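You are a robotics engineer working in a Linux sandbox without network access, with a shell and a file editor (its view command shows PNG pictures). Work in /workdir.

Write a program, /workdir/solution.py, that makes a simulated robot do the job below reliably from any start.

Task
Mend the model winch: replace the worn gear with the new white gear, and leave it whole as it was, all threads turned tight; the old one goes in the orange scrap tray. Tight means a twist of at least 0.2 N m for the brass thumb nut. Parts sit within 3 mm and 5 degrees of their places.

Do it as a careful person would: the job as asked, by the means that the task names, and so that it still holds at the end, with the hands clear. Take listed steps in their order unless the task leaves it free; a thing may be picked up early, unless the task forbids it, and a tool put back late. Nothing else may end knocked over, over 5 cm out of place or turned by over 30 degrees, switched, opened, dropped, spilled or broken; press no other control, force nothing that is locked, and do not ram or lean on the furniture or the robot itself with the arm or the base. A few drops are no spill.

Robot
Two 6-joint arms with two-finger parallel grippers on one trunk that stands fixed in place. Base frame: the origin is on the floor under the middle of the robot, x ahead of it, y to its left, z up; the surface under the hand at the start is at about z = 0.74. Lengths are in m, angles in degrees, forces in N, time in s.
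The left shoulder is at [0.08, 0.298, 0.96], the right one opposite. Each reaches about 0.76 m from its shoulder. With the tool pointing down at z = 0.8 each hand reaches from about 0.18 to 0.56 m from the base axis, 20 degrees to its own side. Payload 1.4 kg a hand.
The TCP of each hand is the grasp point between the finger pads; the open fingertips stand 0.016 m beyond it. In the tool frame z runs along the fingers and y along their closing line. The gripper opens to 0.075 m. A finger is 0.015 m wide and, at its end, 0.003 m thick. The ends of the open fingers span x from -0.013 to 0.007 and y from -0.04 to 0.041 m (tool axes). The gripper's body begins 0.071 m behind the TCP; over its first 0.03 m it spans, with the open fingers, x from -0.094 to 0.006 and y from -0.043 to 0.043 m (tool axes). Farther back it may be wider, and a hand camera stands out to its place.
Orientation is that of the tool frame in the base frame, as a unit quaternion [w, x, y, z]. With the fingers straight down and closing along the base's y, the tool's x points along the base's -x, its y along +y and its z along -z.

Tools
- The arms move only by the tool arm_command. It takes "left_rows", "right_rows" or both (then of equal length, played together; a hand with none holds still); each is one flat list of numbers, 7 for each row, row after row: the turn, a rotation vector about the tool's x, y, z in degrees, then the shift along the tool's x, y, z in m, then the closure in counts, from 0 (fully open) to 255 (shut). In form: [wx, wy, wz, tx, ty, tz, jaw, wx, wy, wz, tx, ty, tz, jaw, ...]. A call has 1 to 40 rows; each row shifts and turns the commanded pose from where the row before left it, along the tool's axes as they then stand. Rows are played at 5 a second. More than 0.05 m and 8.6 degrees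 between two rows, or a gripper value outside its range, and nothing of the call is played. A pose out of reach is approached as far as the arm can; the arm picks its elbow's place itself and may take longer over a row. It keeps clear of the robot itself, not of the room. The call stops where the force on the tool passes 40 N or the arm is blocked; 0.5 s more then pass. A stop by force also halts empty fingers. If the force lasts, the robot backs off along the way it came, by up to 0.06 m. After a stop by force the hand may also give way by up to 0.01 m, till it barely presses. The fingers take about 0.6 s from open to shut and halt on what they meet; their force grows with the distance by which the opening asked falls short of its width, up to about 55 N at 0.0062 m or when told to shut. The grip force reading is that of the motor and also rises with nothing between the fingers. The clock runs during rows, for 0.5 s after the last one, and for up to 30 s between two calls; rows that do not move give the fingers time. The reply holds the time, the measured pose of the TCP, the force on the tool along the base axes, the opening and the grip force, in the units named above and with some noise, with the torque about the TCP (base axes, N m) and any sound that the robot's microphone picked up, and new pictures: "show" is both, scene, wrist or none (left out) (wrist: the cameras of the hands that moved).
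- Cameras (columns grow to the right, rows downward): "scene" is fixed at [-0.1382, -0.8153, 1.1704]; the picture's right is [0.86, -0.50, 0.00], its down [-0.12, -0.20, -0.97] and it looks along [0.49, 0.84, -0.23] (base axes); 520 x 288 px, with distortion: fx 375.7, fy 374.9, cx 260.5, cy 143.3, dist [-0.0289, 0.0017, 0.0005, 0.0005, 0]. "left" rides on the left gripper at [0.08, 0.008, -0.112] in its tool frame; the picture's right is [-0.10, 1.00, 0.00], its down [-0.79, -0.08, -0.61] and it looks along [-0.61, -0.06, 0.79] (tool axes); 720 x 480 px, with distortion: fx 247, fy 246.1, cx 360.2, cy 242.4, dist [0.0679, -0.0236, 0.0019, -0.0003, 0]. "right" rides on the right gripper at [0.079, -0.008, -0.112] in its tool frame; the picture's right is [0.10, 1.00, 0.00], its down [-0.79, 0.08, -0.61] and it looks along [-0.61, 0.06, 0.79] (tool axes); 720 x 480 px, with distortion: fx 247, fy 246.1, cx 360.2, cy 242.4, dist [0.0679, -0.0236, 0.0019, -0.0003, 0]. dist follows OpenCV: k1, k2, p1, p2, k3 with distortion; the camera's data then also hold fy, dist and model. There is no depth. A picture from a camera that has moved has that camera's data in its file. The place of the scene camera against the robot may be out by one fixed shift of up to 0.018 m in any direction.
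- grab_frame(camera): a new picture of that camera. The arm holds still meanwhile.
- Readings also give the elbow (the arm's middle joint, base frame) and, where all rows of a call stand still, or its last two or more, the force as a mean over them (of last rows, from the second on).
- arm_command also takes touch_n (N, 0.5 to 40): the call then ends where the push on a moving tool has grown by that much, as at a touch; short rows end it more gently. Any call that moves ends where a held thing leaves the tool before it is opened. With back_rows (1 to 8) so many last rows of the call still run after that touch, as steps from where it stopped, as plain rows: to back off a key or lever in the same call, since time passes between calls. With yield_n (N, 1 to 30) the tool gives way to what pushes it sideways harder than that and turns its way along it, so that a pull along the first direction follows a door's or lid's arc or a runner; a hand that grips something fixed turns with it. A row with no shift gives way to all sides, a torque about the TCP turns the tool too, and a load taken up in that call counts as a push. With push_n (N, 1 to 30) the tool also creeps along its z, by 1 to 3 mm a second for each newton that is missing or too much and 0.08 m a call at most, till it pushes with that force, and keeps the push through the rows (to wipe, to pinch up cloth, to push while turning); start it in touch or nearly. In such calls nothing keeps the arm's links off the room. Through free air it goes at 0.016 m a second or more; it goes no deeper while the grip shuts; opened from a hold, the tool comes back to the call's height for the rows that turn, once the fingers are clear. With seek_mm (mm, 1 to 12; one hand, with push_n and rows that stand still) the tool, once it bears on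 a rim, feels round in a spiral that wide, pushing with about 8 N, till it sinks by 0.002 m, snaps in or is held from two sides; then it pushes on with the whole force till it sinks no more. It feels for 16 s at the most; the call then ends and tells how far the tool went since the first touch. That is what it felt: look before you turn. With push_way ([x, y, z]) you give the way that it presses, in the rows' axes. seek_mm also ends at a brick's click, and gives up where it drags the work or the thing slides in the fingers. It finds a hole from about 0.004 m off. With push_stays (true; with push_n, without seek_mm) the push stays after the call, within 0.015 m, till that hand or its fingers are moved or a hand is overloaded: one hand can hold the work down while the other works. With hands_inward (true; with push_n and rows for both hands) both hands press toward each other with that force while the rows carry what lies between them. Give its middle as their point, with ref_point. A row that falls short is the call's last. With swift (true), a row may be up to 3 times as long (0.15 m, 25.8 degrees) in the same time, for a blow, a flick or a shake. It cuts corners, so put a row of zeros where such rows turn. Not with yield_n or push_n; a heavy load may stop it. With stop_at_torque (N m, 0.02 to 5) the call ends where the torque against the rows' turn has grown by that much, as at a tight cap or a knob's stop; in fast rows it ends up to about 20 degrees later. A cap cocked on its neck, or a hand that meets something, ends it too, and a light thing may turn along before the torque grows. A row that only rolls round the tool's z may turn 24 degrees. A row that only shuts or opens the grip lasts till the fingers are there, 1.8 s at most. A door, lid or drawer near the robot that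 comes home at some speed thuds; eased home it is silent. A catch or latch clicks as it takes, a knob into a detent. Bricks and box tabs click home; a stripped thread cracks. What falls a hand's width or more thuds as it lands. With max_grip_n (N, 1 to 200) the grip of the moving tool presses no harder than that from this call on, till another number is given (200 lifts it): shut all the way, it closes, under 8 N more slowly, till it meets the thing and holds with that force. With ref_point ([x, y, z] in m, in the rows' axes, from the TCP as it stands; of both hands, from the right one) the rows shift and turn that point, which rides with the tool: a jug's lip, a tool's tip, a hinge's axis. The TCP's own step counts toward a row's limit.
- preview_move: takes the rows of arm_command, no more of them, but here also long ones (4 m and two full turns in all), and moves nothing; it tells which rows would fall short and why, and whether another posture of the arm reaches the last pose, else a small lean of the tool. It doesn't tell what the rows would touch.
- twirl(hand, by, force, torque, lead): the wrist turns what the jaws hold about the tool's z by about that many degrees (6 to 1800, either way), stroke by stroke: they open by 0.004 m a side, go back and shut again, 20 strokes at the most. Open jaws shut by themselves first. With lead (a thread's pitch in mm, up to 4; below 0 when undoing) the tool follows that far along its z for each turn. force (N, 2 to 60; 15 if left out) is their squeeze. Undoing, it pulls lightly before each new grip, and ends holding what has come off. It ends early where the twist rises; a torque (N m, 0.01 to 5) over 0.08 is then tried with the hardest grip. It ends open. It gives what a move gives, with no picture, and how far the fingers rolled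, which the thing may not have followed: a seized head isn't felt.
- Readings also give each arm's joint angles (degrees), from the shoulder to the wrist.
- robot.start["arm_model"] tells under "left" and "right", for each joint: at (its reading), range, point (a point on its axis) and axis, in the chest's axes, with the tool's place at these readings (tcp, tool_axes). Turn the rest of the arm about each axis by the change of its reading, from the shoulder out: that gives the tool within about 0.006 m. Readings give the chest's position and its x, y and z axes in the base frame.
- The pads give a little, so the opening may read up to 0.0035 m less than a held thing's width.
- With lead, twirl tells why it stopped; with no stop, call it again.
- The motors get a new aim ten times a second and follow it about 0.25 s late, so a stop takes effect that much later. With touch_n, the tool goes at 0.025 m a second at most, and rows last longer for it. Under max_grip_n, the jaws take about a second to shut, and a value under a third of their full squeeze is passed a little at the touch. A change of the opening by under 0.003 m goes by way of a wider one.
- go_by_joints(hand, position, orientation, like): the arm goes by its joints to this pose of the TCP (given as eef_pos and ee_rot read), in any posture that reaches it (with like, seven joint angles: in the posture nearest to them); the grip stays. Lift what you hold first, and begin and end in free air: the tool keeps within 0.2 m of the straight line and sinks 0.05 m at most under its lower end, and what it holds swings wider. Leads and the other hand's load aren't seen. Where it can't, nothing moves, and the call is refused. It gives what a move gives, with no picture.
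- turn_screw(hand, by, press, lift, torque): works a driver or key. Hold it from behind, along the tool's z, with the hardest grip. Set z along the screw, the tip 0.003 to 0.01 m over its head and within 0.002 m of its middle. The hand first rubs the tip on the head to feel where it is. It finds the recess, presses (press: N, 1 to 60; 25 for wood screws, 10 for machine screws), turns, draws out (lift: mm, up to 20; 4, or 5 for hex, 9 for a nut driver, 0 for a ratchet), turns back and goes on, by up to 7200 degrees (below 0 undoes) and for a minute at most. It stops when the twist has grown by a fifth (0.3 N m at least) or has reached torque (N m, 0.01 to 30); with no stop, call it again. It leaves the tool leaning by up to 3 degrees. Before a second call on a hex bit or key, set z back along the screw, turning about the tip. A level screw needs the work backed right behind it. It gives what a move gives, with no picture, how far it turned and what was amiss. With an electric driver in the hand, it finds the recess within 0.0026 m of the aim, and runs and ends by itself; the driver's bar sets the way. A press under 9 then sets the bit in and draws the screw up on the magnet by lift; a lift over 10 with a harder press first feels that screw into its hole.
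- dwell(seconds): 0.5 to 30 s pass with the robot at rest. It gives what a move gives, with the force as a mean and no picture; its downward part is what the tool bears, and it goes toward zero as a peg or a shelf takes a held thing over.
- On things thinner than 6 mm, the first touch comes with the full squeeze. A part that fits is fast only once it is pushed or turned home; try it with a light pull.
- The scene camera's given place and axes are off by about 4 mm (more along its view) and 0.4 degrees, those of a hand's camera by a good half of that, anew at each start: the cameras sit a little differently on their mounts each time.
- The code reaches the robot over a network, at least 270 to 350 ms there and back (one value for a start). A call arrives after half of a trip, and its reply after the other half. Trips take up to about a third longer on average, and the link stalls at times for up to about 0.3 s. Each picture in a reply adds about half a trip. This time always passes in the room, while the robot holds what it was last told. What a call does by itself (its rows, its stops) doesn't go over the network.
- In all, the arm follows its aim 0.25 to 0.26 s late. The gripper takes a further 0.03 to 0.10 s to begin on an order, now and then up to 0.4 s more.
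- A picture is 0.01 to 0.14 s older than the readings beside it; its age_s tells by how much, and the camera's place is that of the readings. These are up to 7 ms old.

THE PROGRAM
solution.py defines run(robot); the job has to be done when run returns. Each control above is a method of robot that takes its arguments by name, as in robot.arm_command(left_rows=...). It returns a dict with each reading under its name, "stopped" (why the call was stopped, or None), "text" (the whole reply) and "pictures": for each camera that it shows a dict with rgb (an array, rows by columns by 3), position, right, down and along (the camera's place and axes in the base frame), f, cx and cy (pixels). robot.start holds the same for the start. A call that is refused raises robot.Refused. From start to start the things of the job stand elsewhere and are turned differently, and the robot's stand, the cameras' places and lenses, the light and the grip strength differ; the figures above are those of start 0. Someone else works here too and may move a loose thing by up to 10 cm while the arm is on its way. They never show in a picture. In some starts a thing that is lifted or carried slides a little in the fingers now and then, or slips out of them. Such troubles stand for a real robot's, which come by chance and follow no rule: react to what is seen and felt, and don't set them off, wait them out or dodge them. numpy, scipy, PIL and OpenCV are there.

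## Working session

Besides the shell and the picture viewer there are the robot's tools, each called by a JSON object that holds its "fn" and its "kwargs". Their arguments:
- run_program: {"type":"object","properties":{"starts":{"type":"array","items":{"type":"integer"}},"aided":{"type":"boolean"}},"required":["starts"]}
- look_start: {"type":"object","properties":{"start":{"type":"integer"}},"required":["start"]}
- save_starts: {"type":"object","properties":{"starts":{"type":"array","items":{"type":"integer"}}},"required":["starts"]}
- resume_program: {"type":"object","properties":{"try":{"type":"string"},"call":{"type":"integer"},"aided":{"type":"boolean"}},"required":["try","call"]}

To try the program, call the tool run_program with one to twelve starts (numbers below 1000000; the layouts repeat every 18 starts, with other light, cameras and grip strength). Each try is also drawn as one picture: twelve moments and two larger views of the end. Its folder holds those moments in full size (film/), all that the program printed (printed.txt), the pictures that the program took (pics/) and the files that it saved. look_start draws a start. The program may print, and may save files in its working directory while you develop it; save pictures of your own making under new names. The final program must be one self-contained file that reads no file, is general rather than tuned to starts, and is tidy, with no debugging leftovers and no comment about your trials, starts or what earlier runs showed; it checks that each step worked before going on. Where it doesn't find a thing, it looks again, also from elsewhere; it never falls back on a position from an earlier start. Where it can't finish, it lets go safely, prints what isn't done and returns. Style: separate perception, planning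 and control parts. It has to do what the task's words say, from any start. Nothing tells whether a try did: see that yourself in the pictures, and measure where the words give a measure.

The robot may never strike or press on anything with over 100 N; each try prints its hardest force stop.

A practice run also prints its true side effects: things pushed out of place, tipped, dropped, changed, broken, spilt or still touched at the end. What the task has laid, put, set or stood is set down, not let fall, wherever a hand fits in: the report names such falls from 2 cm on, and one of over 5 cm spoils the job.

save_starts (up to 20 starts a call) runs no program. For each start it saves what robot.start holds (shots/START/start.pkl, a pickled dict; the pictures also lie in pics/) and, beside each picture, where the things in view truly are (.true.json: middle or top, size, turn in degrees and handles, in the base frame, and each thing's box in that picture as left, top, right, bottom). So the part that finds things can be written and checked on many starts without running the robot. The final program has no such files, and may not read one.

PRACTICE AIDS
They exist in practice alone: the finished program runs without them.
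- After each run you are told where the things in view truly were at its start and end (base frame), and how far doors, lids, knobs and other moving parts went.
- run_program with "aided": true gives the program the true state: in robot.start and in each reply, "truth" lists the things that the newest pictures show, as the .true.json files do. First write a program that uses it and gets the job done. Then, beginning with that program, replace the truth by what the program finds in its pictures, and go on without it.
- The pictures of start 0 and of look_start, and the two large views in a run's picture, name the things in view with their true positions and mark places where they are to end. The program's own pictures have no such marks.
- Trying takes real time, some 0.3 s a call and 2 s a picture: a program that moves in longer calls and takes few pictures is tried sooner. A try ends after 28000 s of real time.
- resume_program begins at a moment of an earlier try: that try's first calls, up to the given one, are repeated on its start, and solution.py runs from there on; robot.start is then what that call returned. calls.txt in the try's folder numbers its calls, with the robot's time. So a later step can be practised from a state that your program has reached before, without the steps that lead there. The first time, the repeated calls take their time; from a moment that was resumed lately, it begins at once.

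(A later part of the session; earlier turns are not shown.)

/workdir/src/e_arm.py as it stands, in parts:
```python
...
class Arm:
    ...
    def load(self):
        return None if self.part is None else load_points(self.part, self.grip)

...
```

{"fn": "run_program", "kwargs": {"starts": [102,103,104,105,106,107,94,97,90,91,98,101], "aided": false}}

```text
start 102: the program ran to its end; ended at 1035 s after 532 calls; force stops 0; side effects: none; picture: runs/025_start102/film.png
truly, at the start (base frame, m): white gear middle [0.229, 0.05, 0.765], turned -9.0 degrees; winch drum middle [0.38, 0.119, 0.798], turned -90.0 degrees; bearing bar middle [0.38, 0.135, 0.823], turned -90.0 degrees; brass thumb nut middle [0.38, 0.197, 0.834], turned -90.0 degrees; brass thumb nut middle [0.38, 0.073, 0.834], turned -90.0 degrees; worn gear middle [0.38, 0.152, 0.789], turned -90.0 degrees; orange scrap tray top [0.396, -0.046, 0.757], turned 69.0 degrees; winch housing middle [0.38, 0.135, 0.796], turned -90.0 degrees; orange scrap tray middle [0.396, -0.046, 0.763], turned 69.0 degrees; winch repair board middle [0.34, 0.135, 0.75], turned -90.0 degrees; folded club t-shirt middle [0.34, -0.263, 0.771], turned -89.0 degrees; folded club t-shirt middle [0.348, -0.258, 0.75], turned -91.0 degrees; winch leaflet middle [0.64, 0.307, 0.873], turned -89.0 degrees; teal club t-shirt middle [0.654, -0.056, 0.775], its own corners (two of the hem, then the upper outer ends) [[0.68, -0.099, 0.741], [0.643, -0.06, 0.741], [0.679, 0.054, 0.741], [0.688, -0.027, 0.741]], the middle of its top edge [0.673, -0.033, 0.806], 16% lying open
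truly, at the end (base frame, m): white gear middle [0.38, 0.152, 0.789], turned -33.0 degrees; winch drum middle [0.38, 0.118, 0.798], turned -87.0 degrees; bearing bar middle [0.38, 0.135, 0.823], turned -90.0 degrees; brass thumb nut middle [0.38, 0.197, 0.834], turned 60.0 degrees; brass thumb nut middle [0.38, 0.073, 0.834], turned 94.0 degrees; worn gear middle [0.398, -0.046, 0.769], turned -41.0 degrees; orange scrap tray top [0.396, -0.046, 0.757], turned 69.0 degrees; folded club t-shirt middle [0.34, -0.263, 0.771], turned -89.0 degrees; folded club t-shirt middle [0.348, -0.258, 0.75], turned -91.0 degrees; winch repair board middle [0.34, 0.135, 0.75], turned -90.0 degrees; winch housing middle [0.38, 0.135, 0.796], turned -90.0 degrees
The first thumb nut is down and tight, at a twist of 0.44 N m.
The second thumb nut is down and tight, at a twist of 0.52 N m.
Done: the winch is whole, with the white gear in it, and the worn gear lies in the tray.

start 103: the program ran to its end; ended at 1073 s after 529 calls; force stops 0; side effects: none; picture: runs/025_start103/film.png
truly, at the start (base frame, m): white gear middle [0.302, -0.021, 0.765], turned -62.0 degrees; winch drum middle [0.43, -0.032, 0.798], turned -90.0 degrees; bearing bar middle [0.43, -0.015, 0.823], turned -90.0 degrees; brass thumb nut middle [0.43, 0.047, 0.834], turned -90.0 degrees; brass thumb nut middle [0.43, -0.077, 0.834], turned -90.0 degrees; worn gear middle [0.43, 0.001, 0.789], turned -90.0 degrees; orange scrap tray top [0.288, -0.178, 0.757], turned 66.0 degrees; orange scrap tray middle [0.288, -0.178, 0.763], turned 66.0 degrees; winch housing middle [0.43, -0.015, 0.796], turned -90.0 degrees; winch repair board middle [0.39, -0.015, 0.75], turned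 -90.0 degrees; folded club t-shirt middle [0.39, -0.413, 0.771], turned -89.0 degrees; folded club t-shirt middle [0.398, -0.408, 0.75], turned -91.0 degrees; teal club t-shirt middle [0.704, -0.207, 0.775], its own corners (two of the hem, then the upper outer ends) [[0.73, -0.25, 0.741], [0.693, -0.21, 0.741], [0.729, -0.097, 0.741], [0.738, -0.177, 0.741]], the middle of its top edge [0.723, -0.183, 0.806], 16% lying open; winch leaflet middle [0.726, 0.13, 0.873], turned -95.0 degrees
truly, at the end (base frame, m): white gear middle [0.43, 0.002, 0.789], turned -25.0 degrees; winch drum middle [0.43, -0.031, 0.798], turned -103.0 degrees; bearing bar middle [0.43, -0.015, 0.823], turned -90.0 degrees; brass thumb nut middle [0.43, 0.047, 0.834], turned -23.0 degrees; brass thumb nut middle [0.43, -0.077, 0.834], turned 91.0 degrees; worn gear middle [0.291, -0.182, 0.769], turned -115.0 degrees; orange scrap tray top [0.288, -0.178, 0.757], turned 66.0 degrees; folded club t-shirt middle [0.39, -0.413, 0.771], turned -89.0 degrees; folded club t-shirt middle [0.398, -0.408, 0.75], turned -91.0 degrees; orange scrap tray middle [0.288, -0.178, 0.763], turned 66.0 degrees
The first thumb nut is down and tight, at a twist of 0.42 N m.
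The second thumb nut is down and tight, at a twist of 0.35 N m.
Done: the winch is whole, with the white gear in it, and the worn gear lies in the tray.

start 104: the program ran to its end; ended at 1221 s after 625 calls; force stops 0; side effects: none; picture: runs/025_start104/film.png
truly, at the start (base frame, m): white gear middle [0.502, 0.269, 0.765], turned -173.0 degrees; winch drum middle [0.48, 0.119, 0.798], turned -90.0 degrees; bearing bar middle [0.48, 0.135, 0.823], turned -90.0 degrees; brass thumb nut middle [0.48, 0.197, 0.834], turned -90.0 degrees; brass thumb nut middle [0.48, 0.073, 0.834], turned -90.0 degrees; worn gear middle [0.48, 0.152, 0.789], turned -90.0 degrees; orange scrap tray top [0.452, -0.025, 0.757], turned 121.0 degrees; orange scrap tray middle [0.452, -0.025, 0.763], turned 121.0 degrees; winch repair board middle [0.44, 0.135, 0.75], turned -90.0 degrees; winch housing middle [0.48, 0.135, 0.796], turned -90.0 degrees; folded club t-shirt middle [0.44, -0.263, 0.771], turned -89.0 degrees; folded club t-shirt middle [0.448, -0.258, 0.75], turned -91.0 degrees
truly, at the end (base frame, m): white gear middle [0.48, 0.151, 0.789], turned 97.0 degrees; winch drum middle [0.48, 0.118, 0.798], turned -91.0 degrees; bearing bar middle [0.48, 0.135, 0.823], turned -91.0 degrees; brass thumb nut middle [0.48, 0.197, 0.834], turned 38.0 degrees; brass thumb nut middle [0.48, 0.073, 0.834], turned 41.0 degrees; worn gear middle [0.455, -0.027, 0.769], turned -37.0 degrees; orange scrap tray top [0.452, -0.025, 0.757], turned 121.0 degrees; folded club t-shirt middle [0.44, -0.263, 0.771], turned -89.0 degrees; folded club t-shirt middle [0.448, -0.258, 0.75], turned -91.0 degrees; winch repair board middle [0.44, 0.135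, 0.75], turned -90.0 degrees
The first thumb nut is down and tight, at a twist of 0.40 N m.
The second thumb nut is down and tight, at a twist of 0.35 N m.
Done: the winch is whole, with the white gear in it, and the worn gear lies in the tray.

start 105: the program ran to its end; ended at 1184 s after 575 calls; force stops 0; side effects: none; picture: runs/025_start105/film.png
truly, at the start (base frame, m): white gear middle [0.355, -0.132, 0.765], turned 99.0 degrees; winch drum middle [0.43, 0.018, 0.798], turned -90.0 degrees; bearing bar middle [0.43, 0.035, 0.823], turned -90.0 degrees; brass thumb nut middle [0.43, 0.097, 0.834], turned -90.0 degrees; brass thumb nut middle [0.43, -0.027, 0.834], turned -90.0 degrees; worn gear middle [0.43, 0.051, 0.789], turned -90.0 degrees; orange scrap tray top [0.445, -0.165, 0.757], turned -90.0 degrees; winch housing middle [0.43, 0.035, 0.796], turned -90.0 degrees; winch repair board middle [0.39, 0.035, 0.75], turned -90.0 degrees; orange scrap tray middle [0.445, -0.165, 0.763], turned -90.0 degrees; folded club t-shirt middle [0.39, -0.363, 0.771], turned -89.0 degrees; folded club t-shirt middle [0.398, -0.358, 0.75], turned -91.0 degrees; winch leaflet middle [0.711, 0.219, 0.873], turned -98.0 degrees; teal club t-shirt middle [0.704, -0.157, 0.775], its own corners (two of the hem, then the upper outer ends) [[0.73, -0.2, 0.741], [0.693, -0.16, 0.741], [0.729, -0.047, 0.741], [0.738, -0.127, 0.741]], the middle of its top edge [0.723, -0.133, 0.806], 16% lying open
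truly, at the end (base frame, m): white gear middle [0.43, 0.052, 0.789], turned 66.0 degrees; winch drum middle [0.43, 0.019, 0.798], turned -65.0 degrees; bearing bar middle [0.43, 0.035, 0.823], turned -90.0 degrees; brass thumb nut middle [0.43, 0.097, 0.834], turned 80.0 degrees; brass thumb nut middle [0.43, -0.027, 0.834], turned 174.0 degrees; worn gear middle [0.458, -0.162, 0.769], turned -139.0 degrees; orange scrap tray top [0.445, -0.165, 0.757], turned -90.0 degrees; folded club t-shirt middle [0.39, -0.363, 0.771], turned -89.0 degrees; folded club t-shirt middle [0.398, -0.358, 0.75], turned -91.0 degrees; orange scrap tray middle [0.445, -0.165, 0.763], turned -90.0 degrees
The first thumb nut is down and tight, at a twist of 0.40 N m.
The second thumb nut is down and tight, at a twist of 0.51 N m.
Done: the winch is whole, with the white gear in it, and the worn gear lies in the tray.

start 106: the program ran to its end; ended at 1050 s after 567 calls; force stops 0; side effects: none; picture: runs/025_start106/film.png
truly, at the start (base frame, m): white gear middle [0.409, 0.311, 0.765], turned -148.0 degrees; winch drum middle [0.48, 0.168, 0.798], turned -90.0 degrees; bearing bar middle [0.48, 0.185, 0.823], turned -90.0 degrees; brass thumb nut middle [0.48, 0.247, 0.834], turned -90.0 degrees; brass thumb nut middle [0.48, 0.123, 0.834], turned -90.0 degrees; worn gear middle [0.48, 0.201, 0.789], turned -90.0 degrees; orange scrap tray top [0.458, -0.007, 0.757], turned -34.0 degrees; orange scrap tray middle [0.458, -0.007, 0.763], turned -34.0 degrees; folded club t-shirt middle [0.44, -0.213, 0.771], turned -89.0 degrees; winch repair board middle [0.44, 0.185, 0.75], turned -90.0 degrees; folded club t-shirt middle [0.448, -0.208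, 0.75], turned -91.0 degrees; winch housing middle [0.48, 0.185, 0.796], turned -90.0 degrees
truly, at the end (base frame, m): white gear middle [0.48, 0.201, 0.789], turned 115.0 degrees; winch drum middle [0.48, 0.168, 0.798], turned -86.0 degrees; bearing bar middle [0.48, 0.184, 0.823], turned -90.0 degrees; brass thumb nut middle [0.48, 0.247, 0.834], turned 93.0 degrees; brass thumb nut middle [0.48, 0.123, 0.834], turned 90.0 degrees; worn gear middle [0.46, -0.008, 0.769], turned -35.0 degrees; orange scrap tray top [0.458, -0.007, 0.757], turned -34.0 degrees; folded club t-shirt middle [0.44, -0.213, 0.771], turned -89.0 degrees; folded club t-shirt middle [0.448, -0.208, 0.75], turned -91.0 degrees; winch repair board middle [0.44, 0.185, 0.75], turned -90.0 degrees; winch housing middle [0.48, 0.185, 0.796], turned -90.0 degrees
The first thumb nut is down and tight, at a twist of 0.43 N m.
The second thumb nut is down and tight, at a twist of 0.39 N m.
Done: the winch is whole, with the white gear in it, and the worn gear lies in the tray.

start 107: the program ran to its end; ended at 1471 s after 689 calls; force stops 0; side effects: none; picture: runs/025_start107/film.png
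truly, at the start (base frame, m): white gear middle [0.345, -0.242, 0.765], turned -97.0 degrees; winch drum middle [0.48, -0.032, 0.798], turned -90.0 degrees; bearing bar middle [0.48, -0.015, 0.823], turned -90.0 degrees; brass thumb nut middle [0.48, 0.047, 0.834], turned -90.0 degrees; brass thumb nut middle [0.48, -0.077, 0.834], turned -90.0 degrees; worn gear middle [0.48, 0.001, 0.789], turned -90.0 degrees; orange scrap tray top [0.495, -0.215, 0.757], turned -90.0 degrees; orange scrap tray middle [0.495, -0.215, 0.763], turned -90.0 degrees; winch repair board middle [0.44, -0.015, 0.75], turned -90.0 degrees; winch housing middle [0.48, -0.015, 0.796], turned -90.0 degrees; folded club t-shirt middle [0.44, -0.413, 0.771], turned -89.0 degrees; folded club t-shirt middle [0.448, -0.408, 0.75], turned -91.0 degrees
truly, at the end (base frame, m): white gear middle [0.48, 0.002, 0.789], turned -107.0 degrees; winch drum middle [0.48, -0.031, 0.798], turned -63.0 degrees; bearing bar middle [0.48, -0.014, 0.823], turned -90.0 degrees; brass thumb nut middle [0.48, 0.047, 0.834], turned 86.0 degrees; brass thumb nut middle [0.48, -0.077, 0.834], turned 173.0 degrees; worn gear middle [0.504, -0.219, 0.769], turned -150.0 degrees; orange scrap tray top [0.495, -0.215, 0.757], turned -90.0 degrees; folded club t-shirt middle [0.44, -0.413, 0.771], turned -89.0 degrees; folded club t-shirt middle [0.448, -0.408, 0.75], turned -91.0 degrees; orange scrap tray middle [0.495, -0.215, 0.763], turned -90.0 degrees
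The first thumb nut is down and tight, at a twist of 0.43 N m.
The second thumb nut is down and tight, at a twist of 0.59 N m.
Done: the winch is whole, with the white gear in it, and the worn gear lies in the tray.

start 94: the program ran to its end; ended at 1479 s after 755 calls; force stops 0; side effects: none; picture: runs/025_start94/film.png
truly, at the start (base frame, m): white gear middle [0.443, 0.06, 0.765], turned -81.0 degrees; winch drum middle [0.53, 0.119, 0.798], turned -90.0 degrees; bearing bar middle [0.53, 0.135, 0.823], turned -90.0 degrees; brass thumb nut middle [0.53, 0.197, 0.834], turned -90.0 degrees; brass thumb nut middle [0.53, 0.073, 0.834], turned -90.0 degrees; worn gear middle [0.53, 0.152, 0.789], turned -90.0 degrees; orange scrap tray top [0.545, -0.065, 0.757], turned -90.0 degrees; winch repair board middle [0.49, 0.135, 0.75], turned -90.0 degrees; winch housing middle [0.53, 0.135, 0.796], turned -90.0 degrees; orange scrap tray middle [0.545, -0.065, 0.763], turned -90.0 degrees; folded club t-shirt middle [0.49, -0.263, 0.771], turned -89.0 degrees; folded club t-shirt middle [0.498, -0.258, 0.75], turned -91.0 degrees
truly, at the end (base frame, m): white gear middle [0.53, 0.151, 0.789], turned -112.0 degrees; winch drum middle [0.53, 0.118, 0.798], turned -87.0 degrees; bearing bar middle [0.53, 0.135, 0.823], turned -90.0 degrees; brass thumb nut middle [0.53, 0.197, 0.834], turned 61.0 degrees; brass thumb nut middle [0.53, 0.073, 0.834], turned 87.0 degrees; worn gear middle [0.556, -0.066, 0.769], turned -120.0 degrees; orange scrap tray top [0.545, -0.065, 0.757], turned -90.0 degrees; folded club t-shirt middle [0.49, -0.263, 0.771], turned -89.0 degrees; folded club t-shirt middle [0.498, -0.258, 0.75],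 turned -91.0 degrees
The first thumb nut is down and tight, at a twist of 0.66 N m.
The second thumb nut is down and tight, at a twist of 0.34 N m.
Done: the winch is whole, with the white gear in it, and the worn gear lies in the tray.

start 97: the program ran to its end; ended at 1347 s after 643 calls; force stops 0; side effects: none; picture: runs/025_start97/film.png
truly, at the start (base frame, m): white gear middle [0.428, 0.189, 0.765], turned 44.0 degrees; winch drum middle [0.53, 0.169, 0.798], turned -90.0 degrees; bearing bar middle [0.53, 0.185, 0.823], turned -90.0 degrees; brass thumb nut middle [0.53, 0.247, 0.834], turned -90.0 degrees; brass thumb nut middle [0.53, 0.123, 0.834], turned -90.0 degrees; worn gear middle [0.53, 0.202, 0.789], turned -90.0 degrees; orange scrap tray top [0.441, 0.003, 0.757], turned -153.0 degrees; orange scrap tray middle [0.441, 0.003, 0.763], turned -153.0 degrees; winch repair board middle [0.49, 0.185, 0.75], turned -90.0 degrees; winch housing middle [0.53, 0.185, 0.796], turned -90.0 degrees; folded club t-shirt middle [0.49, -0.213, 0.771], turned -89.0 degrees; folded club t-shirt middle [0.498, -0.208, 0.75], turned -91.0 degrees
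truly, at the end (base frame, m): white gear middle [0.53, 0.201, 0.789], turned -31.0 degrees; winch drum middle [0.53, 0.168, 0.798], turned 112.0 degrees; bearing bar middle [0.53, 0.185, 0.823], turned -91.0 degrees; brass thumb nut middle [0.53, 0.247, 0.834], turned 78.0 degrees; brass thumb nut middle [0.529, 0.123, 0.834], turned 106.0 degrees; worn gear middle [0.441, 0.002, 0.769], turned -42.0 degrees; orange scrap tray top [0.441, 0.003, 0.757], turned -153.0 degrees; folded club t-shirt middle [0.49, -0.213, 0.771], turned -89.0 degrees; folded club t-shirt middle [0.498, -0.208, 0.75], turned -91.0 degrees; winch repair board middle [0.49, 0.185, 0.75], turned -90.0 degrees
The first thumb nut is down and tight, at a twist of 0.44 N m.
The second thumb nut is down and tight, at a twist of 0.41 N m.
Done: the winch is whole, with the white gear in it, and the worn gear lies in the tray.

start 90: the program ran to its end; ended at 1222 s after 622 calls; force stops 0; side effects: none; picture: runs/025_start90/film.png
truly, at the start (base frame, m): white gear middle [0.557, 0.08, 0.765], turned 84.0 degrees; winch drum middle [0.48, 0.119, 0.798], turned -90.0 degrees; bearing bar middle [0.48, 0.135, 0.823], turned -90.0 degrees; brass thumb nut middle [0.48, 0.197, 0.834], turned -90.0 degrees; brass thumb nut middle [0.48, 0.073, 0.834], turned -90.0 degrees; worn gear middle [0.48, 0.152, 0.789], turned -90.0 degrees; orange scrap tray top [0.435, -0.034, 0.757], turned -39.0 degrees; winch repair board middle [0.44, 0.135, 0.75], turned -90.0 degrees; winch housing middle [0.48, 0.135, 0.796], turned -90.0 degrees; orange scrap tray middle [0.435, -0.034, 0.763], turned -39.0 degrees; folded club t-shirt middle [0.44, -0.263, 0.771], turned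 -89.0 degrees; folded club t-shirt middle [0.448, -0.258, 0.75], turned -91.0 degrees
truly, at the end (base frame, m): white gear middle [0.48, 0.152, 0.789], turned 7.0 degrees; winch drum middle [0.48, 0.119, 0.798], turned -98.0 degrees; bearing bar middle [0.48, 0.135, 0.823], turned -91.0 degrees; brass thumb nut middle [0.48, 0.197, 0.834], turned 142.0 degrees; brass thumb nut middle [0.48, 0.073, 0.834], turned 78.0 degrees; worn gear middle [0.433, -0.032, 0.769], turned -37.0 degrees; orange scrap tray top [0.435, -0.034, 0.757], turned -39.0 degrees; folded club t-shirt middle [0.44, -0.263, 0.771], turned -89.0 degrees; folded club t-shirt middle [0.448, -0.258, 0.75], turned -91.0 degrees; winch repair board middle [0.44, 0.135, 0.75], turned -90.0 degrees
The first thumb nut is down and tight, at a twist of 0.38 N m.
The second thumb nut is down and tight, at a twist of 0.40 N m.
Done: the winch is whole, with the white gear in it, and the worn gear lies in the tray.

start 91: the program ran to its end; ended at 1227 s after 646 calls; force stops 0; side effects: none; picture: runs/025_start91/film.png
truly, at the start (base frame, m): white gear middle [0.349, 0.123, 0.765], turned 104.0 degrees; winch drum middle [0.48, 0.119, 0.798], turned -90.0 degrees; bearing bar middle [0.48, 0.135, 0.823], turned -90.0 degrees; brass thumb nut middle [0.48, 0.197, 0.834], turned -90.0 degrees; brass thumb nut middle [0.48, 0.073, 0.834], turned -90.0 degrees; worn gear middle [0.48, 0.152, 0.789], turned -90.0 degrees; orange scrap tray top [0.47, -0.043, 0.757], turned -80.0 degrees; winch repair board middle [0.44, 0.135, 0.75], turned -90.0 degrees; winch housing middle [0.48, 0.135, 0.796], turned -90.0 degrees; orange scrap tray middle [0.47, -0.043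, 0.763], turned -80.0 degrees; folded club t-shirt middle [0.44, -0.263, 0.771], turned -89.0 degrees; folded club t-shirt middle [0.448, -0.258, 0.75], turned -91.0 degrees
truly, at the end (base frame, m): white gear middle [0.48, 0.152, 0.789], turned 39.0 degrees; winch drum middle [0.48, 0.119, 0.798], turned -88.0 degrees; bearing bar middle [0.48, 0.135, 0.823], turned -90.0 degrees; brass thumb nut middle [0.48, 0.197, 0.834], turned 174.0 degrees; brass thumb nut middle [0.48, 0.073, 0.834], turned 98.0 degrees; worn gear middle [0.469, -0.045, 0.769], turned -21.0 degrees; orange scrap tray top [0.47, -0.043, 0.757], turned -80.0 degrees; folded club t-shirt middle [0.44, -0.263, 0.771], turned -89.0 degrees; folded club t-shirt middle [0.448, -0.258, 0.75], turned -91.0 degrees; winch repair board middle [0.44, 0.135, 0.75], turned -90.0 degrees
Once more, as the first thumb nut slipped in the fingers.
Once more, as the first thumb nut slipped in the fingers.
The first thumb nut is down and tight, at a twist of 0.45 N m.
The second thumb nut is down and tight, at a twist of 0.37 N m.
Done: the winch is whole, with the white gear in it, and the worn gear lies in the tray.

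start 98: the program ran to its end; ended at 1229 s after 625 calls; force stops 0; side effects: none; picture: runs/025_start98/film.png
truly, at the start (base frame, m): white gear middle [0.505, 0.039, 0.765], turned 19.0 degrees; winch drum middle [0.43, 0.068, 0.798], turned -90.0 degrees; bearing bar middle [0.43, 0.085, 0.823], turned -90.0 degrees; brass thumb nut middle [0.43, 0.147, 0.834], turned -90.0 degrees; brass thumb nut middle [0.43, 0.023, 0.834], turned -90.0 degrees; worn gear middle [0.43, 0.101, 0.789], turned -90.0 degrees; orange scrap tray top [0.449, -0.093, 0.757], turned -107.0 degrees; orange scrap tray middle [0.449, -0.093, 0.763], turned -107.0 degrees; winch housing middle [0.43, 0.085, 0.796], turned -90.0 degrees; winch repair board middle [0.39, 0.085, 0.75], turned -90.0 degrees; folded club t-shirt middle [0.39, -0.313, 0.771], turned -89.0 degrees; folded club t-shirt middle [0.398, -0.308, 0.75], turned -91.0 degrees; winch leaflet middle [0.678, 0.241, 0.873], turned -96.0 degrees; teal club t-shirt middle [0.704, -0.107, 0.775], its own corners (two of the hem, then the upper outer ends) [[0.73, -0.15, 0.741], [0.693, -0.11, 0.741], [0.729, 0.003, 0.741], [0.738, -0.077, 0.741]], the middle of its top edge [0.723, -0.083, 0.806], 16% lying open
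truly, at the end (base frame, m): white gear middle [0.43, 0.102, 0.789], turned -58.0 degrees; winch drum middle [0.43, 0.069, 0.798], turned -89.0 degrees; bearing bar middle [0.43, 0.085, 0.823], turned -91.0 degrees; brass thumb nut middle [0.43, 0.147, 0.834], turned 59.0 degrees; brass thumb nut middle [0.43, 0.023, 0.834], turned 71.0 degrees; worn gear middle [0.452, -0.092, 0.769], turned -57.0 degrees; orange scrap tray top [0.449, -0.093, 0.757], turned -107.0 degrees; folded club t-shirt middle [0.39, -0.313, 0.771], turned -89.0 degrees; folded club t-shirt middle [0.398, -0.308, 0.75], turned -91.0 degrees; winch repair board middle [0.39, 0.085, 0.75], turned -90.0 degrees
The first thumb nut is down and tight, at a twist of 0.44 N m.
The second thumb nut is down and tight, at a twist of 0.43 N m.
Done: the winch is whole, with the white gear in it, and the worn gear lies in the tray.

start 101: the program ran to its end; ended at 1066 s after 564 calls; force stops 0; side effects: none; picture: runs/025_start101/film.png
truly, at the start (base frame, m): white gear middle [0.28, 0.086, 0.765], turned 68.0 degrees; winch drum middle [0.38, 0.069, 0.798], turned -90.0 degrees; bearing bar middle [0.38, 0.085, 0.823], turned -90.0 degrees; brass thumb nut middle [0.38, 0.147, 0.834], turned -90.0 degrees; brass thumb nut middle [0.38, 0.023, 0.834], turned -90.0 degrees; worn gear middle [0.38, 0.102, 0.789], turned -90.0 degrees; orange scrap tray top [0.357, -0.048, 0.757], turned -177.0 degrees; orange scrap tray middle [0.357, -0.048, 0.763], turned -177.0 degrees; winch housing middle [0.38, 0.085, 0.796], turned -90.0 degrees; winch repair board middle [0.34, 0.085, 0.75], turned -90.0 degrees; folded club t-shirt middle [0.34, -0.313, 0.771],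 turned -89.0 degrees; folded club t-shirt middle [0.348, -0.308, 0.75], turned -91.0 degrees; winch leaflet middle [0.668, 0.269, 0.873], turned -78.0 degrees; teal club t-shirt middle [0.654, -0.106, 0.775], its own corners (two of the hem, then the upper outer ends) [[0.68, -0.149, 0.741], [0.643, -0.11, 0.741], [0.679, 0.004, 0.741], [0.688, -0.077, 0.741]], the middle of its top edge [0.673, -0.083, 0.806], 16% lying open
truly, at the end (base frame, m): white gear middle [0.38, 0.102, 0.789], turned 24.0 degrees; winch drum middle [0.38, 0.069, 0.798], turned -177.0 degrees; bearing bar middle [0.38, 0.085, 0.823], turned -90.0 degrees; brass thumb nut middle [0.38, 0.147, 0.834], turned 63.0 degrees; brass thumb nut middle [0.38, 0.023, 0.834], turned 93.0 degrees; worn gear middle [0.359, -0.049, 0.769], turned -58.0 degrees; orange scrap tray top [0.357, -0.048, 0.757], turned -177.0 degrees; folded club t-shirt middle [0.34, -0.313, 0.771], turned -89.0 degrees; folded club t-shirt middle [0.348, -0.308, 0.75], turned -91.0 degrees; winch repair board middle [0.34, 0.085, 0.75], turned -90.0 degrees; winch housing middle [0.38, 0.085, 0.796], turned -90.0 degrees
The first thumb nut is down and tight, at a twist of 0.41 N m.
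The second thumb nut is down and tight, at a twist of 0.44 N m.
Done: the winch is whole, with the white gear in it, and the worn gear lies in the tray.
```

View /workdir/runs/025_start91/film.png

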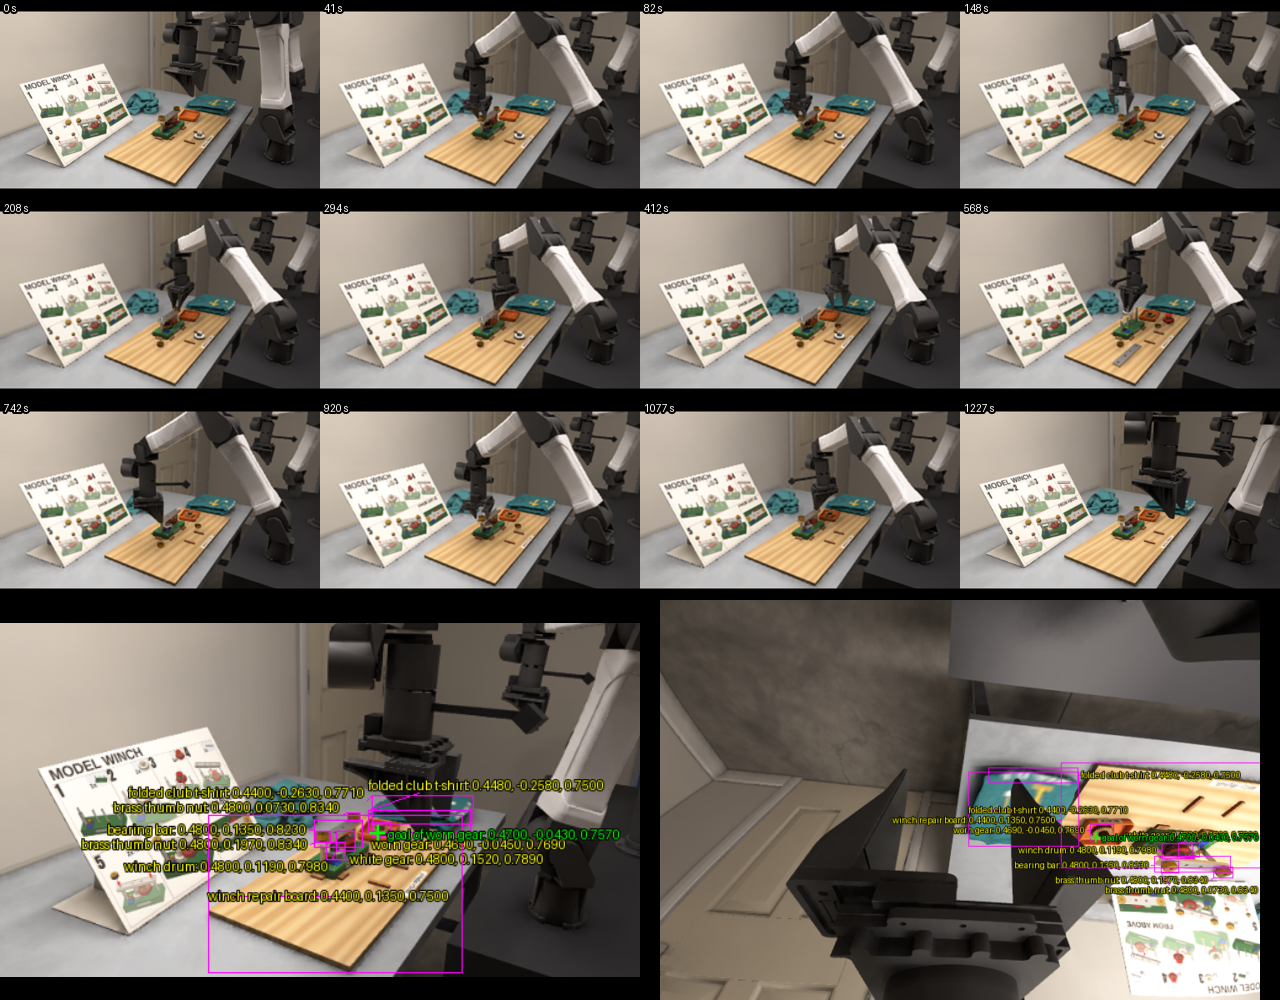

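```bash
cd /workdir; cp solution.py old/solution_025.py; cp -r src old/src_025; ls runs/025_start91 runs/025_start91/film; cat runs/025_start91/printed.txt; head -5 runs/025_start91/calls.txt | cut -c1-250; grep -n -i -E "slip|left the|stopp|thud|crack" runs/025_*/calls.txt | cut -c1-260 | head -20
```

```text
runs/025_start91:
calls.txt
film
film.png
pics
printed.txt
solution.py

runs/025_start91/film:
00_0s.png
01_41s.png
02_82s.png
03_148s.png
04_208s.png
05_294s.png
06_412s.png
07_568s.png
08_742s.png
09_920s.png
10_1077s.png
11_1227s.png
Once more, as the first thumb nut slipped in the fingers.
Once more, as the first thumb nut slipped in the fingers.
The first thumb nut is down and tight, at a twist of 0.45 N m.
The second thumb nut is down and tight, at a twist of 0.37 N m.
Done: the winch is whole, with the white gear in it, and the worn gear lies in the tray.
1 6.2 s arm_command
2 8.8 s arm_command
3 12.2 s arm_command
4 17.7 s arm_command
5 19.4 s arm_command
```

```bash
cd /workdir/runs/025_start91; ls pics | wc -l; ls pics | head -6; cat pics/$(ls pics | grep json | sed -n 20p); python3 - <<'E'
import json,glob
for f in sorted(glob.glob('pics/*left*.json')):
    d=json.load(open(f))
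    print(f[5:9],[round(x,3) for x in d['position']],end=' | ')
E
```

```text
464
000_left.json
000_left.png
000_right.json
000_right.png
000_scene.json
000_scene.png
{"position": [0.5374, 0.2628, 0.9572], "right": [0.7516, -0.6596, -0.0075], "down": [-0.5015, -0.5789, 0.6429], "along": [-0.4283, -0.4794, -0.7659], "f": 247.0, "cx": 360.2, "cy": 242.4, "fy": 246.1, "dist": [0.0679, -0.0236, 0.0019, -0.0003, 0], "model": "radial", "age_s": 0.032}000_ [0.254, 0.219, 1.09] | 003_ [0.287, 0.174, 0.961] | 004_ [0.363, 0.063, 0.952] | 006_ [0.542, 0.258, 0.989] | 010_ [0.537, 0.261, 0.967] | 012_ [0.539, 0.262, 0.954] | 019_ [0.539, 0.26, 0.953] | 023_ [0.537, 0.26, 0.955] | 028_ [0.536, 0.261, 0.955] | 035_ [0.538, 0.258, 0.957] | 042_ [0.537, 0.259, 0.956] | 047_ [0.536, 0.26, 0.958] | 052_ [0.537, 0.26, 0.958] | 059_ [0.537, 0.261, 0.958] | 064_ [0.536, 0.259, 0.959] | 072_ [0.539, 0.259, 0.96] | 075_ [0.537, 0.26, 0.956] | 079_ [0.537, 0.263, 0.957] | 082_ [0.439, 0.269, 0.982] | 085_ [0.439, 0.269, 0.983] | 089_ [0.44, 0.269, 0.978] | 093_ [0.44, 0.267, 0.963] | 097_ [0.439, 0.268, 0.962] | 100_ [0.44, 0.267, 0.962] | 101_ [0.44, 0.267, 0.968] | 104_ [0.439, 0.269, 0.976] | 107_ [0.381, 0.223, 0.996] | 112_ [0.381, 0.223, 0.911] | 113_ [0.381, 0.223, 0.886] | 116_ [0.38, 0.223, 0.907] | 122_ [0.565, 0.133, 0.975] | 125_ [0.563, 0.132, 0.956] | 128_ [0.563, 0.131, 0.942] | 136_ [0.563, 0.131, 0.943] | 140_ [0.564, 0.13, 0.944] | 144_ [0.564, 0.131, 0.942] | 148_ [0.564, 0.133, 0.945] | 154_ [0.564, 0.13, 0.946] | 158_ [0.564, 0.131, 0.948] | 164_ [0.564, 0.13, 0.949] | 168_ [0.563, 0.13, 0.945] | 171_ [0.563, 0.131, 0.946] | 175_ [0.564, 0.131, 0.948] | 180_ [0.564, 0.13, 0.95] | 186_ [0.563, 0.131, 0.948] | 188_ [0.393, 0.11, 0.979] | 189_ [0.446, 0.004, 0.99] | 192_ [0.448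, 0.006, 0.984] | 200_ [0.448, 0.006, 0.967] | 206_ [0.447, 0.005, 0.967] | 208_ [0.447, 0.005, 0.965] | 209_ [0.447, 0.005, 0.971] | 212_ [0.447, 0.004, 0.98] | 215_ [0.351, 0.112, 0.969] | 218_ [0.35, 0.112, 0.911] | 219_ [0.35, 0.11, 0.886] | 222_ [0.35, 0.111, 0.907] | 226_ [0.492, 0.218, 0.975] | 229_ [0.493, 0.219, 0.955] | 233_ [0.493, 0.22, 0.944] | 235_ [0.493, 0.219, 0.943] | 236_ [0.494, 0.219, 0.949] | 239_ [0.493, 0.219, 0.97] | 241_ [0.404, 0.385, 0.948] | 244_ [0.404, 0.385, 0.901] | 245_ [0.404, 0.385, 0.876] | 248_ [0.404, 0.384, 0.894] | 250_ [0.492, 0.219, 0.971] | 253_ [0.492, 0.218, 0.938] | 257_ [0.493, 0.218, 0.901] | 259_ [0.493, 0.216, 0.899] | 260_ [0.493, 0.216, 0.903] | 263_ [0.493, 0.217, 0.956] | 266_ [0.308, 0.044, 0.932] | 269_ [0.306, 0.046, 0.905] | 270_ [0.307, 0.046, 0.881] | 274_ [0.305, 0.047, 0.921] | 276_ [0.469, 0.277, 0.939] | 279_ [0.47, 0.278, 0.89] | 283_ [0.47, 0.278, 0.872] | 285_ [0.471, 0.278, 0.871] | 286_ [0.471, 0.277, 0.877] | 290_ [0.471, 0.278, 0.928] | 292_ [0.35, -0.009, 0.914] | 295_ [0.35, -0.008, 0.881] | 296_ [0.352, -0.009, 0.858] | 299_ [0.351, -0.009, 0.877] | 302_ [0.287, 0.172, 0.931] | 306_ [0.288, 0.173, 0.912] | 310_ [0.287, 0.172, 0.894] | 316_ [0.285, 0.172, 0.893] | 319_ [0.287, 0.171, 0.898] | 322_ [0.287, 0.172, 0.896] | 324_ [0.286, 0.172, 0.894] | 326_ [0.285, 0.172, 0.904] | 329_ [0.496, 0.235, 0.99] | 333_ [0.496, 0.239, 0.966] | 334_ [0.496, 0.238, 0.964] | 335_ [0.496, 0.238, 0.964] | 336_ [0.496, 0.238, 0.963] | 337_ [0.498, 0.236, 0.961] | 338_ [0.497, 0.236, 0.96] | 339_ [0.497, 0.236, 0.96] | 340_ [0.496, 0.237, 0.959] | 341_ [0.496, 0.237, 0.957] | 342_ [0.496, 0.236, 0.956] | 343_ [0.497, 0.236, 0.912] | 346_ [0.496, 0.237, 0.931] | 349_ [0.309, 0.051, 0.93] | 353_ [0.31, 0.051, 0.918]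 | 356_ [0.309, 0.05, 0.884] | 358_ [0.31, 0.05, 0.883] | 361_ [0.31, 0.049, 0.896] | 363_ [0.493, 0.216, 0.977] | 365_ [0.492, 0.218, 0.958] | 366_ [0.492, 0.218, 0.958] | 367_ [0.493, 0.218, 0.957] | 368_ [0.493, 0.218, 0.956] | 369_ [0.493, 0.22, 0.952] | 370_ [0.494, 0.219, 0.951] | 371_ [0.494, 0.219, 0.951] | 372_ [0.492, 0.218, 0.948] | 373_ [0.493, 0.218, 0.947] | 375_ [0.493, 0.217, 0.946] | 376_ [0.493, 0.216, 0.944] | 377_ [0.493, 0.217, 0.901] | 380_ [0.492, 0.217, 0.94] | 383_ [0.405, 0.385, 0.925] | 386_ [0.404, 0.384, 0.89] | 391_ [0.404, 0.383, 0.877] | 393_ [0.404, 0.384, 0.876] | 397_ [0.403, 0.383, 0.887] | 400_ [0.493, 0.219, 0.98] | 403_ [0.492, 0.218, 0.973] | 404_ [0.492, 0.217, 0.971] | 405_ [0.492, 0.217, 0.969] | 406_ [0.491, 0.217, 0.967] | 407_ [0.492, 0.217, 0.967] | 408_ [0.492, 0.216, 0.966] | 409_ [0.492, 0.217, 0.965] | 410_ [0.492, 0.217, 0.965] | 411_ [0.492, 0.217, 0.965] | 412_ [0.491, 0.217, 0.965] | 413_ [0.491, 0.218, 0.955] | 414_ [0.491, 0.218, 0.945] | 417_ [0.491, 0.219, 0.961] | 421_ [0.381, 0.221, 0.985] | 424_ [0.38, 0.222, 0.905] | 431_ [0.38, 0.221, 0.885] | 435_ [0.38, 0.222, 0.887] | 437_ [0.381, 0.223, 0.887] | 439_ [0.38, 0.222, 0.897] | 446_ [0.364, 0.286, 0.983] | 447_ [0.362, 0.266, 0.979] | 452_ [0.364, 0.264, 0.902] | 455_ [0.363, 0.264, 0.887] | 457_ [0.363, 0.265, 0.886] | 460_ [0.362, 0.266, 0.898] | 465_ [0.361, 0.287, 0.975] | 466_ [0.383, 0.211, 0.983] | 468_ [0.383, 0.211, 0.906] | 473_ [0.384, 0.21, 0.886] | 475_ [0.386, 0.211, 0.886] | 478_ [0.386, 0.211, 0.899] | 481_ [0.404, 0.183, 0.994] | 484_ [0.406, 0.183, 0.98] | 485_ [0.405, 0.183, 0.976] | 486_ [0.404, 0.182, 0.973] | 487_ [0.404, 0.181, 0.973] | 488_ [0.403, 0.181, 0.971] | 489_ [0.403, 0.182, 0.97] | 490_ [0.404, 0.182, 0.969] | 491_ [0.404, 0.182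, 0.966] | 494_ [0.404, 0.183, 0.985] | 497_ [0.494, 0.12, 0.987] | 499_ [0.493, 0.12, 0.979] | 502_ [0.493, 0.121, 0.967] | 506_ [0.495, 0.121, 0.966] | 508_ [0.494, 0.12, 0.966] | 510_ [0.494, 0.119, 0.966] | 514_ [0.493, 0.119, 0.966] | 518_ [0.494, 0.12, 0.965] | 522_ [0.493, 0.118, 0.965] | 527_ [0.493, 0.118, 0.964] | 534_ [0.493, 0.118, 0.961] | 537_ [0.494, 0.118, 0.962] | 541_ [0.492, 0.118, 0.962] | 547_ [0.494, 0.12, 0.96] | 552_ [0.494, 0.12, 0.961] | 564_ [0.406, 0.221, 0.981] | 566_ [0.364, 0.12, 0.966] | 569_ [0.362, 0.118, 0.903] | 573_ [0.363, 0.119, 0.883] | 580_ [0.364, 0.121, 0.885] | 582_ [0.364, 0.12, 0.885] | 585_ [0.364, 0.12, 0.898] | 588_ [0.441, 0.005, 0.993] | 591_ [0.446, 0.007, 0.984] | 592_ [0.445, 0.007, 0.981] | 593_ [0.446, 0.007, 0.98] | 594_ [0.446, 0.008, 0.978] | 595_ [0.447, 0.007, 0.978] | 596_ [0.446, 0.007, 0.977] | 597_ [0.446, 0.007, 0.975] | 598_ [0.446, 0.007, 0.974] | 599_ [0.446, 0.008, 0.972] | 600_ [0.446, 0.007, 0.97] | 601_ [0.446, 0.007, 0.969] | 602_ [0.446, 0.007, 0.969] | 605_ [0.446, 0.006, 0.99] | 608_ [0.465, -0.018, 0.982] | 611_ [0.464, -0.019, 0.969] | 614_ [0.465, -0.019, 0.953] | 621_ [0.464, -0.019, 0.954] | 624_ [0.462, -0.019, 0.955] | 627_ [0.464, -0.017, 0.953] | 631_ [0.464, -0.02, 0.954] | 638_ [0.463, -0.019, 0.951] | 640_ [0.464, -0.018, 0.952] | 644_ [0.465, -0.017, 0.954] | 651_ [0.466, -0.018, 0.952] | 659_ [0.464, -0.019, 0.951] | 667_ [0.465, -0.02, 0.948] | 671_ [0.464, -0.018, 0.95] | 674_ [0.463, -0.019, 0.949] | 682_ [0.465, -0.02, 0.951] | 684_ [0.463, -0.02, 0.949] | 698_ [0.419, 0.15, 0.968] | 700_ [0.38, 0.056, 0.906] | 702_ [0.377, 0.053, 0.904] | 
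```

```bash
cd /workdir/runs/025_start91; python3 - <<'E'
import cv2,numpy as np
ids=[431,437,439,446,447,457,460,465,466,475,478,481]
ims=[]
for i in ids:
    im=cv2.imread('pics/%03d_left.png'%i)[90:370,180:540].copy()
    cv2.putText(im,str(i),(5,22),0,0.7,(255,0,255),2);ims.append(im)
cv2.imwrite('/tmp/slip91.png',np.vstack([np.hstack(ims[k:k+4]) for k in (0,4,8)]))
E
```

```text
(no output)
```

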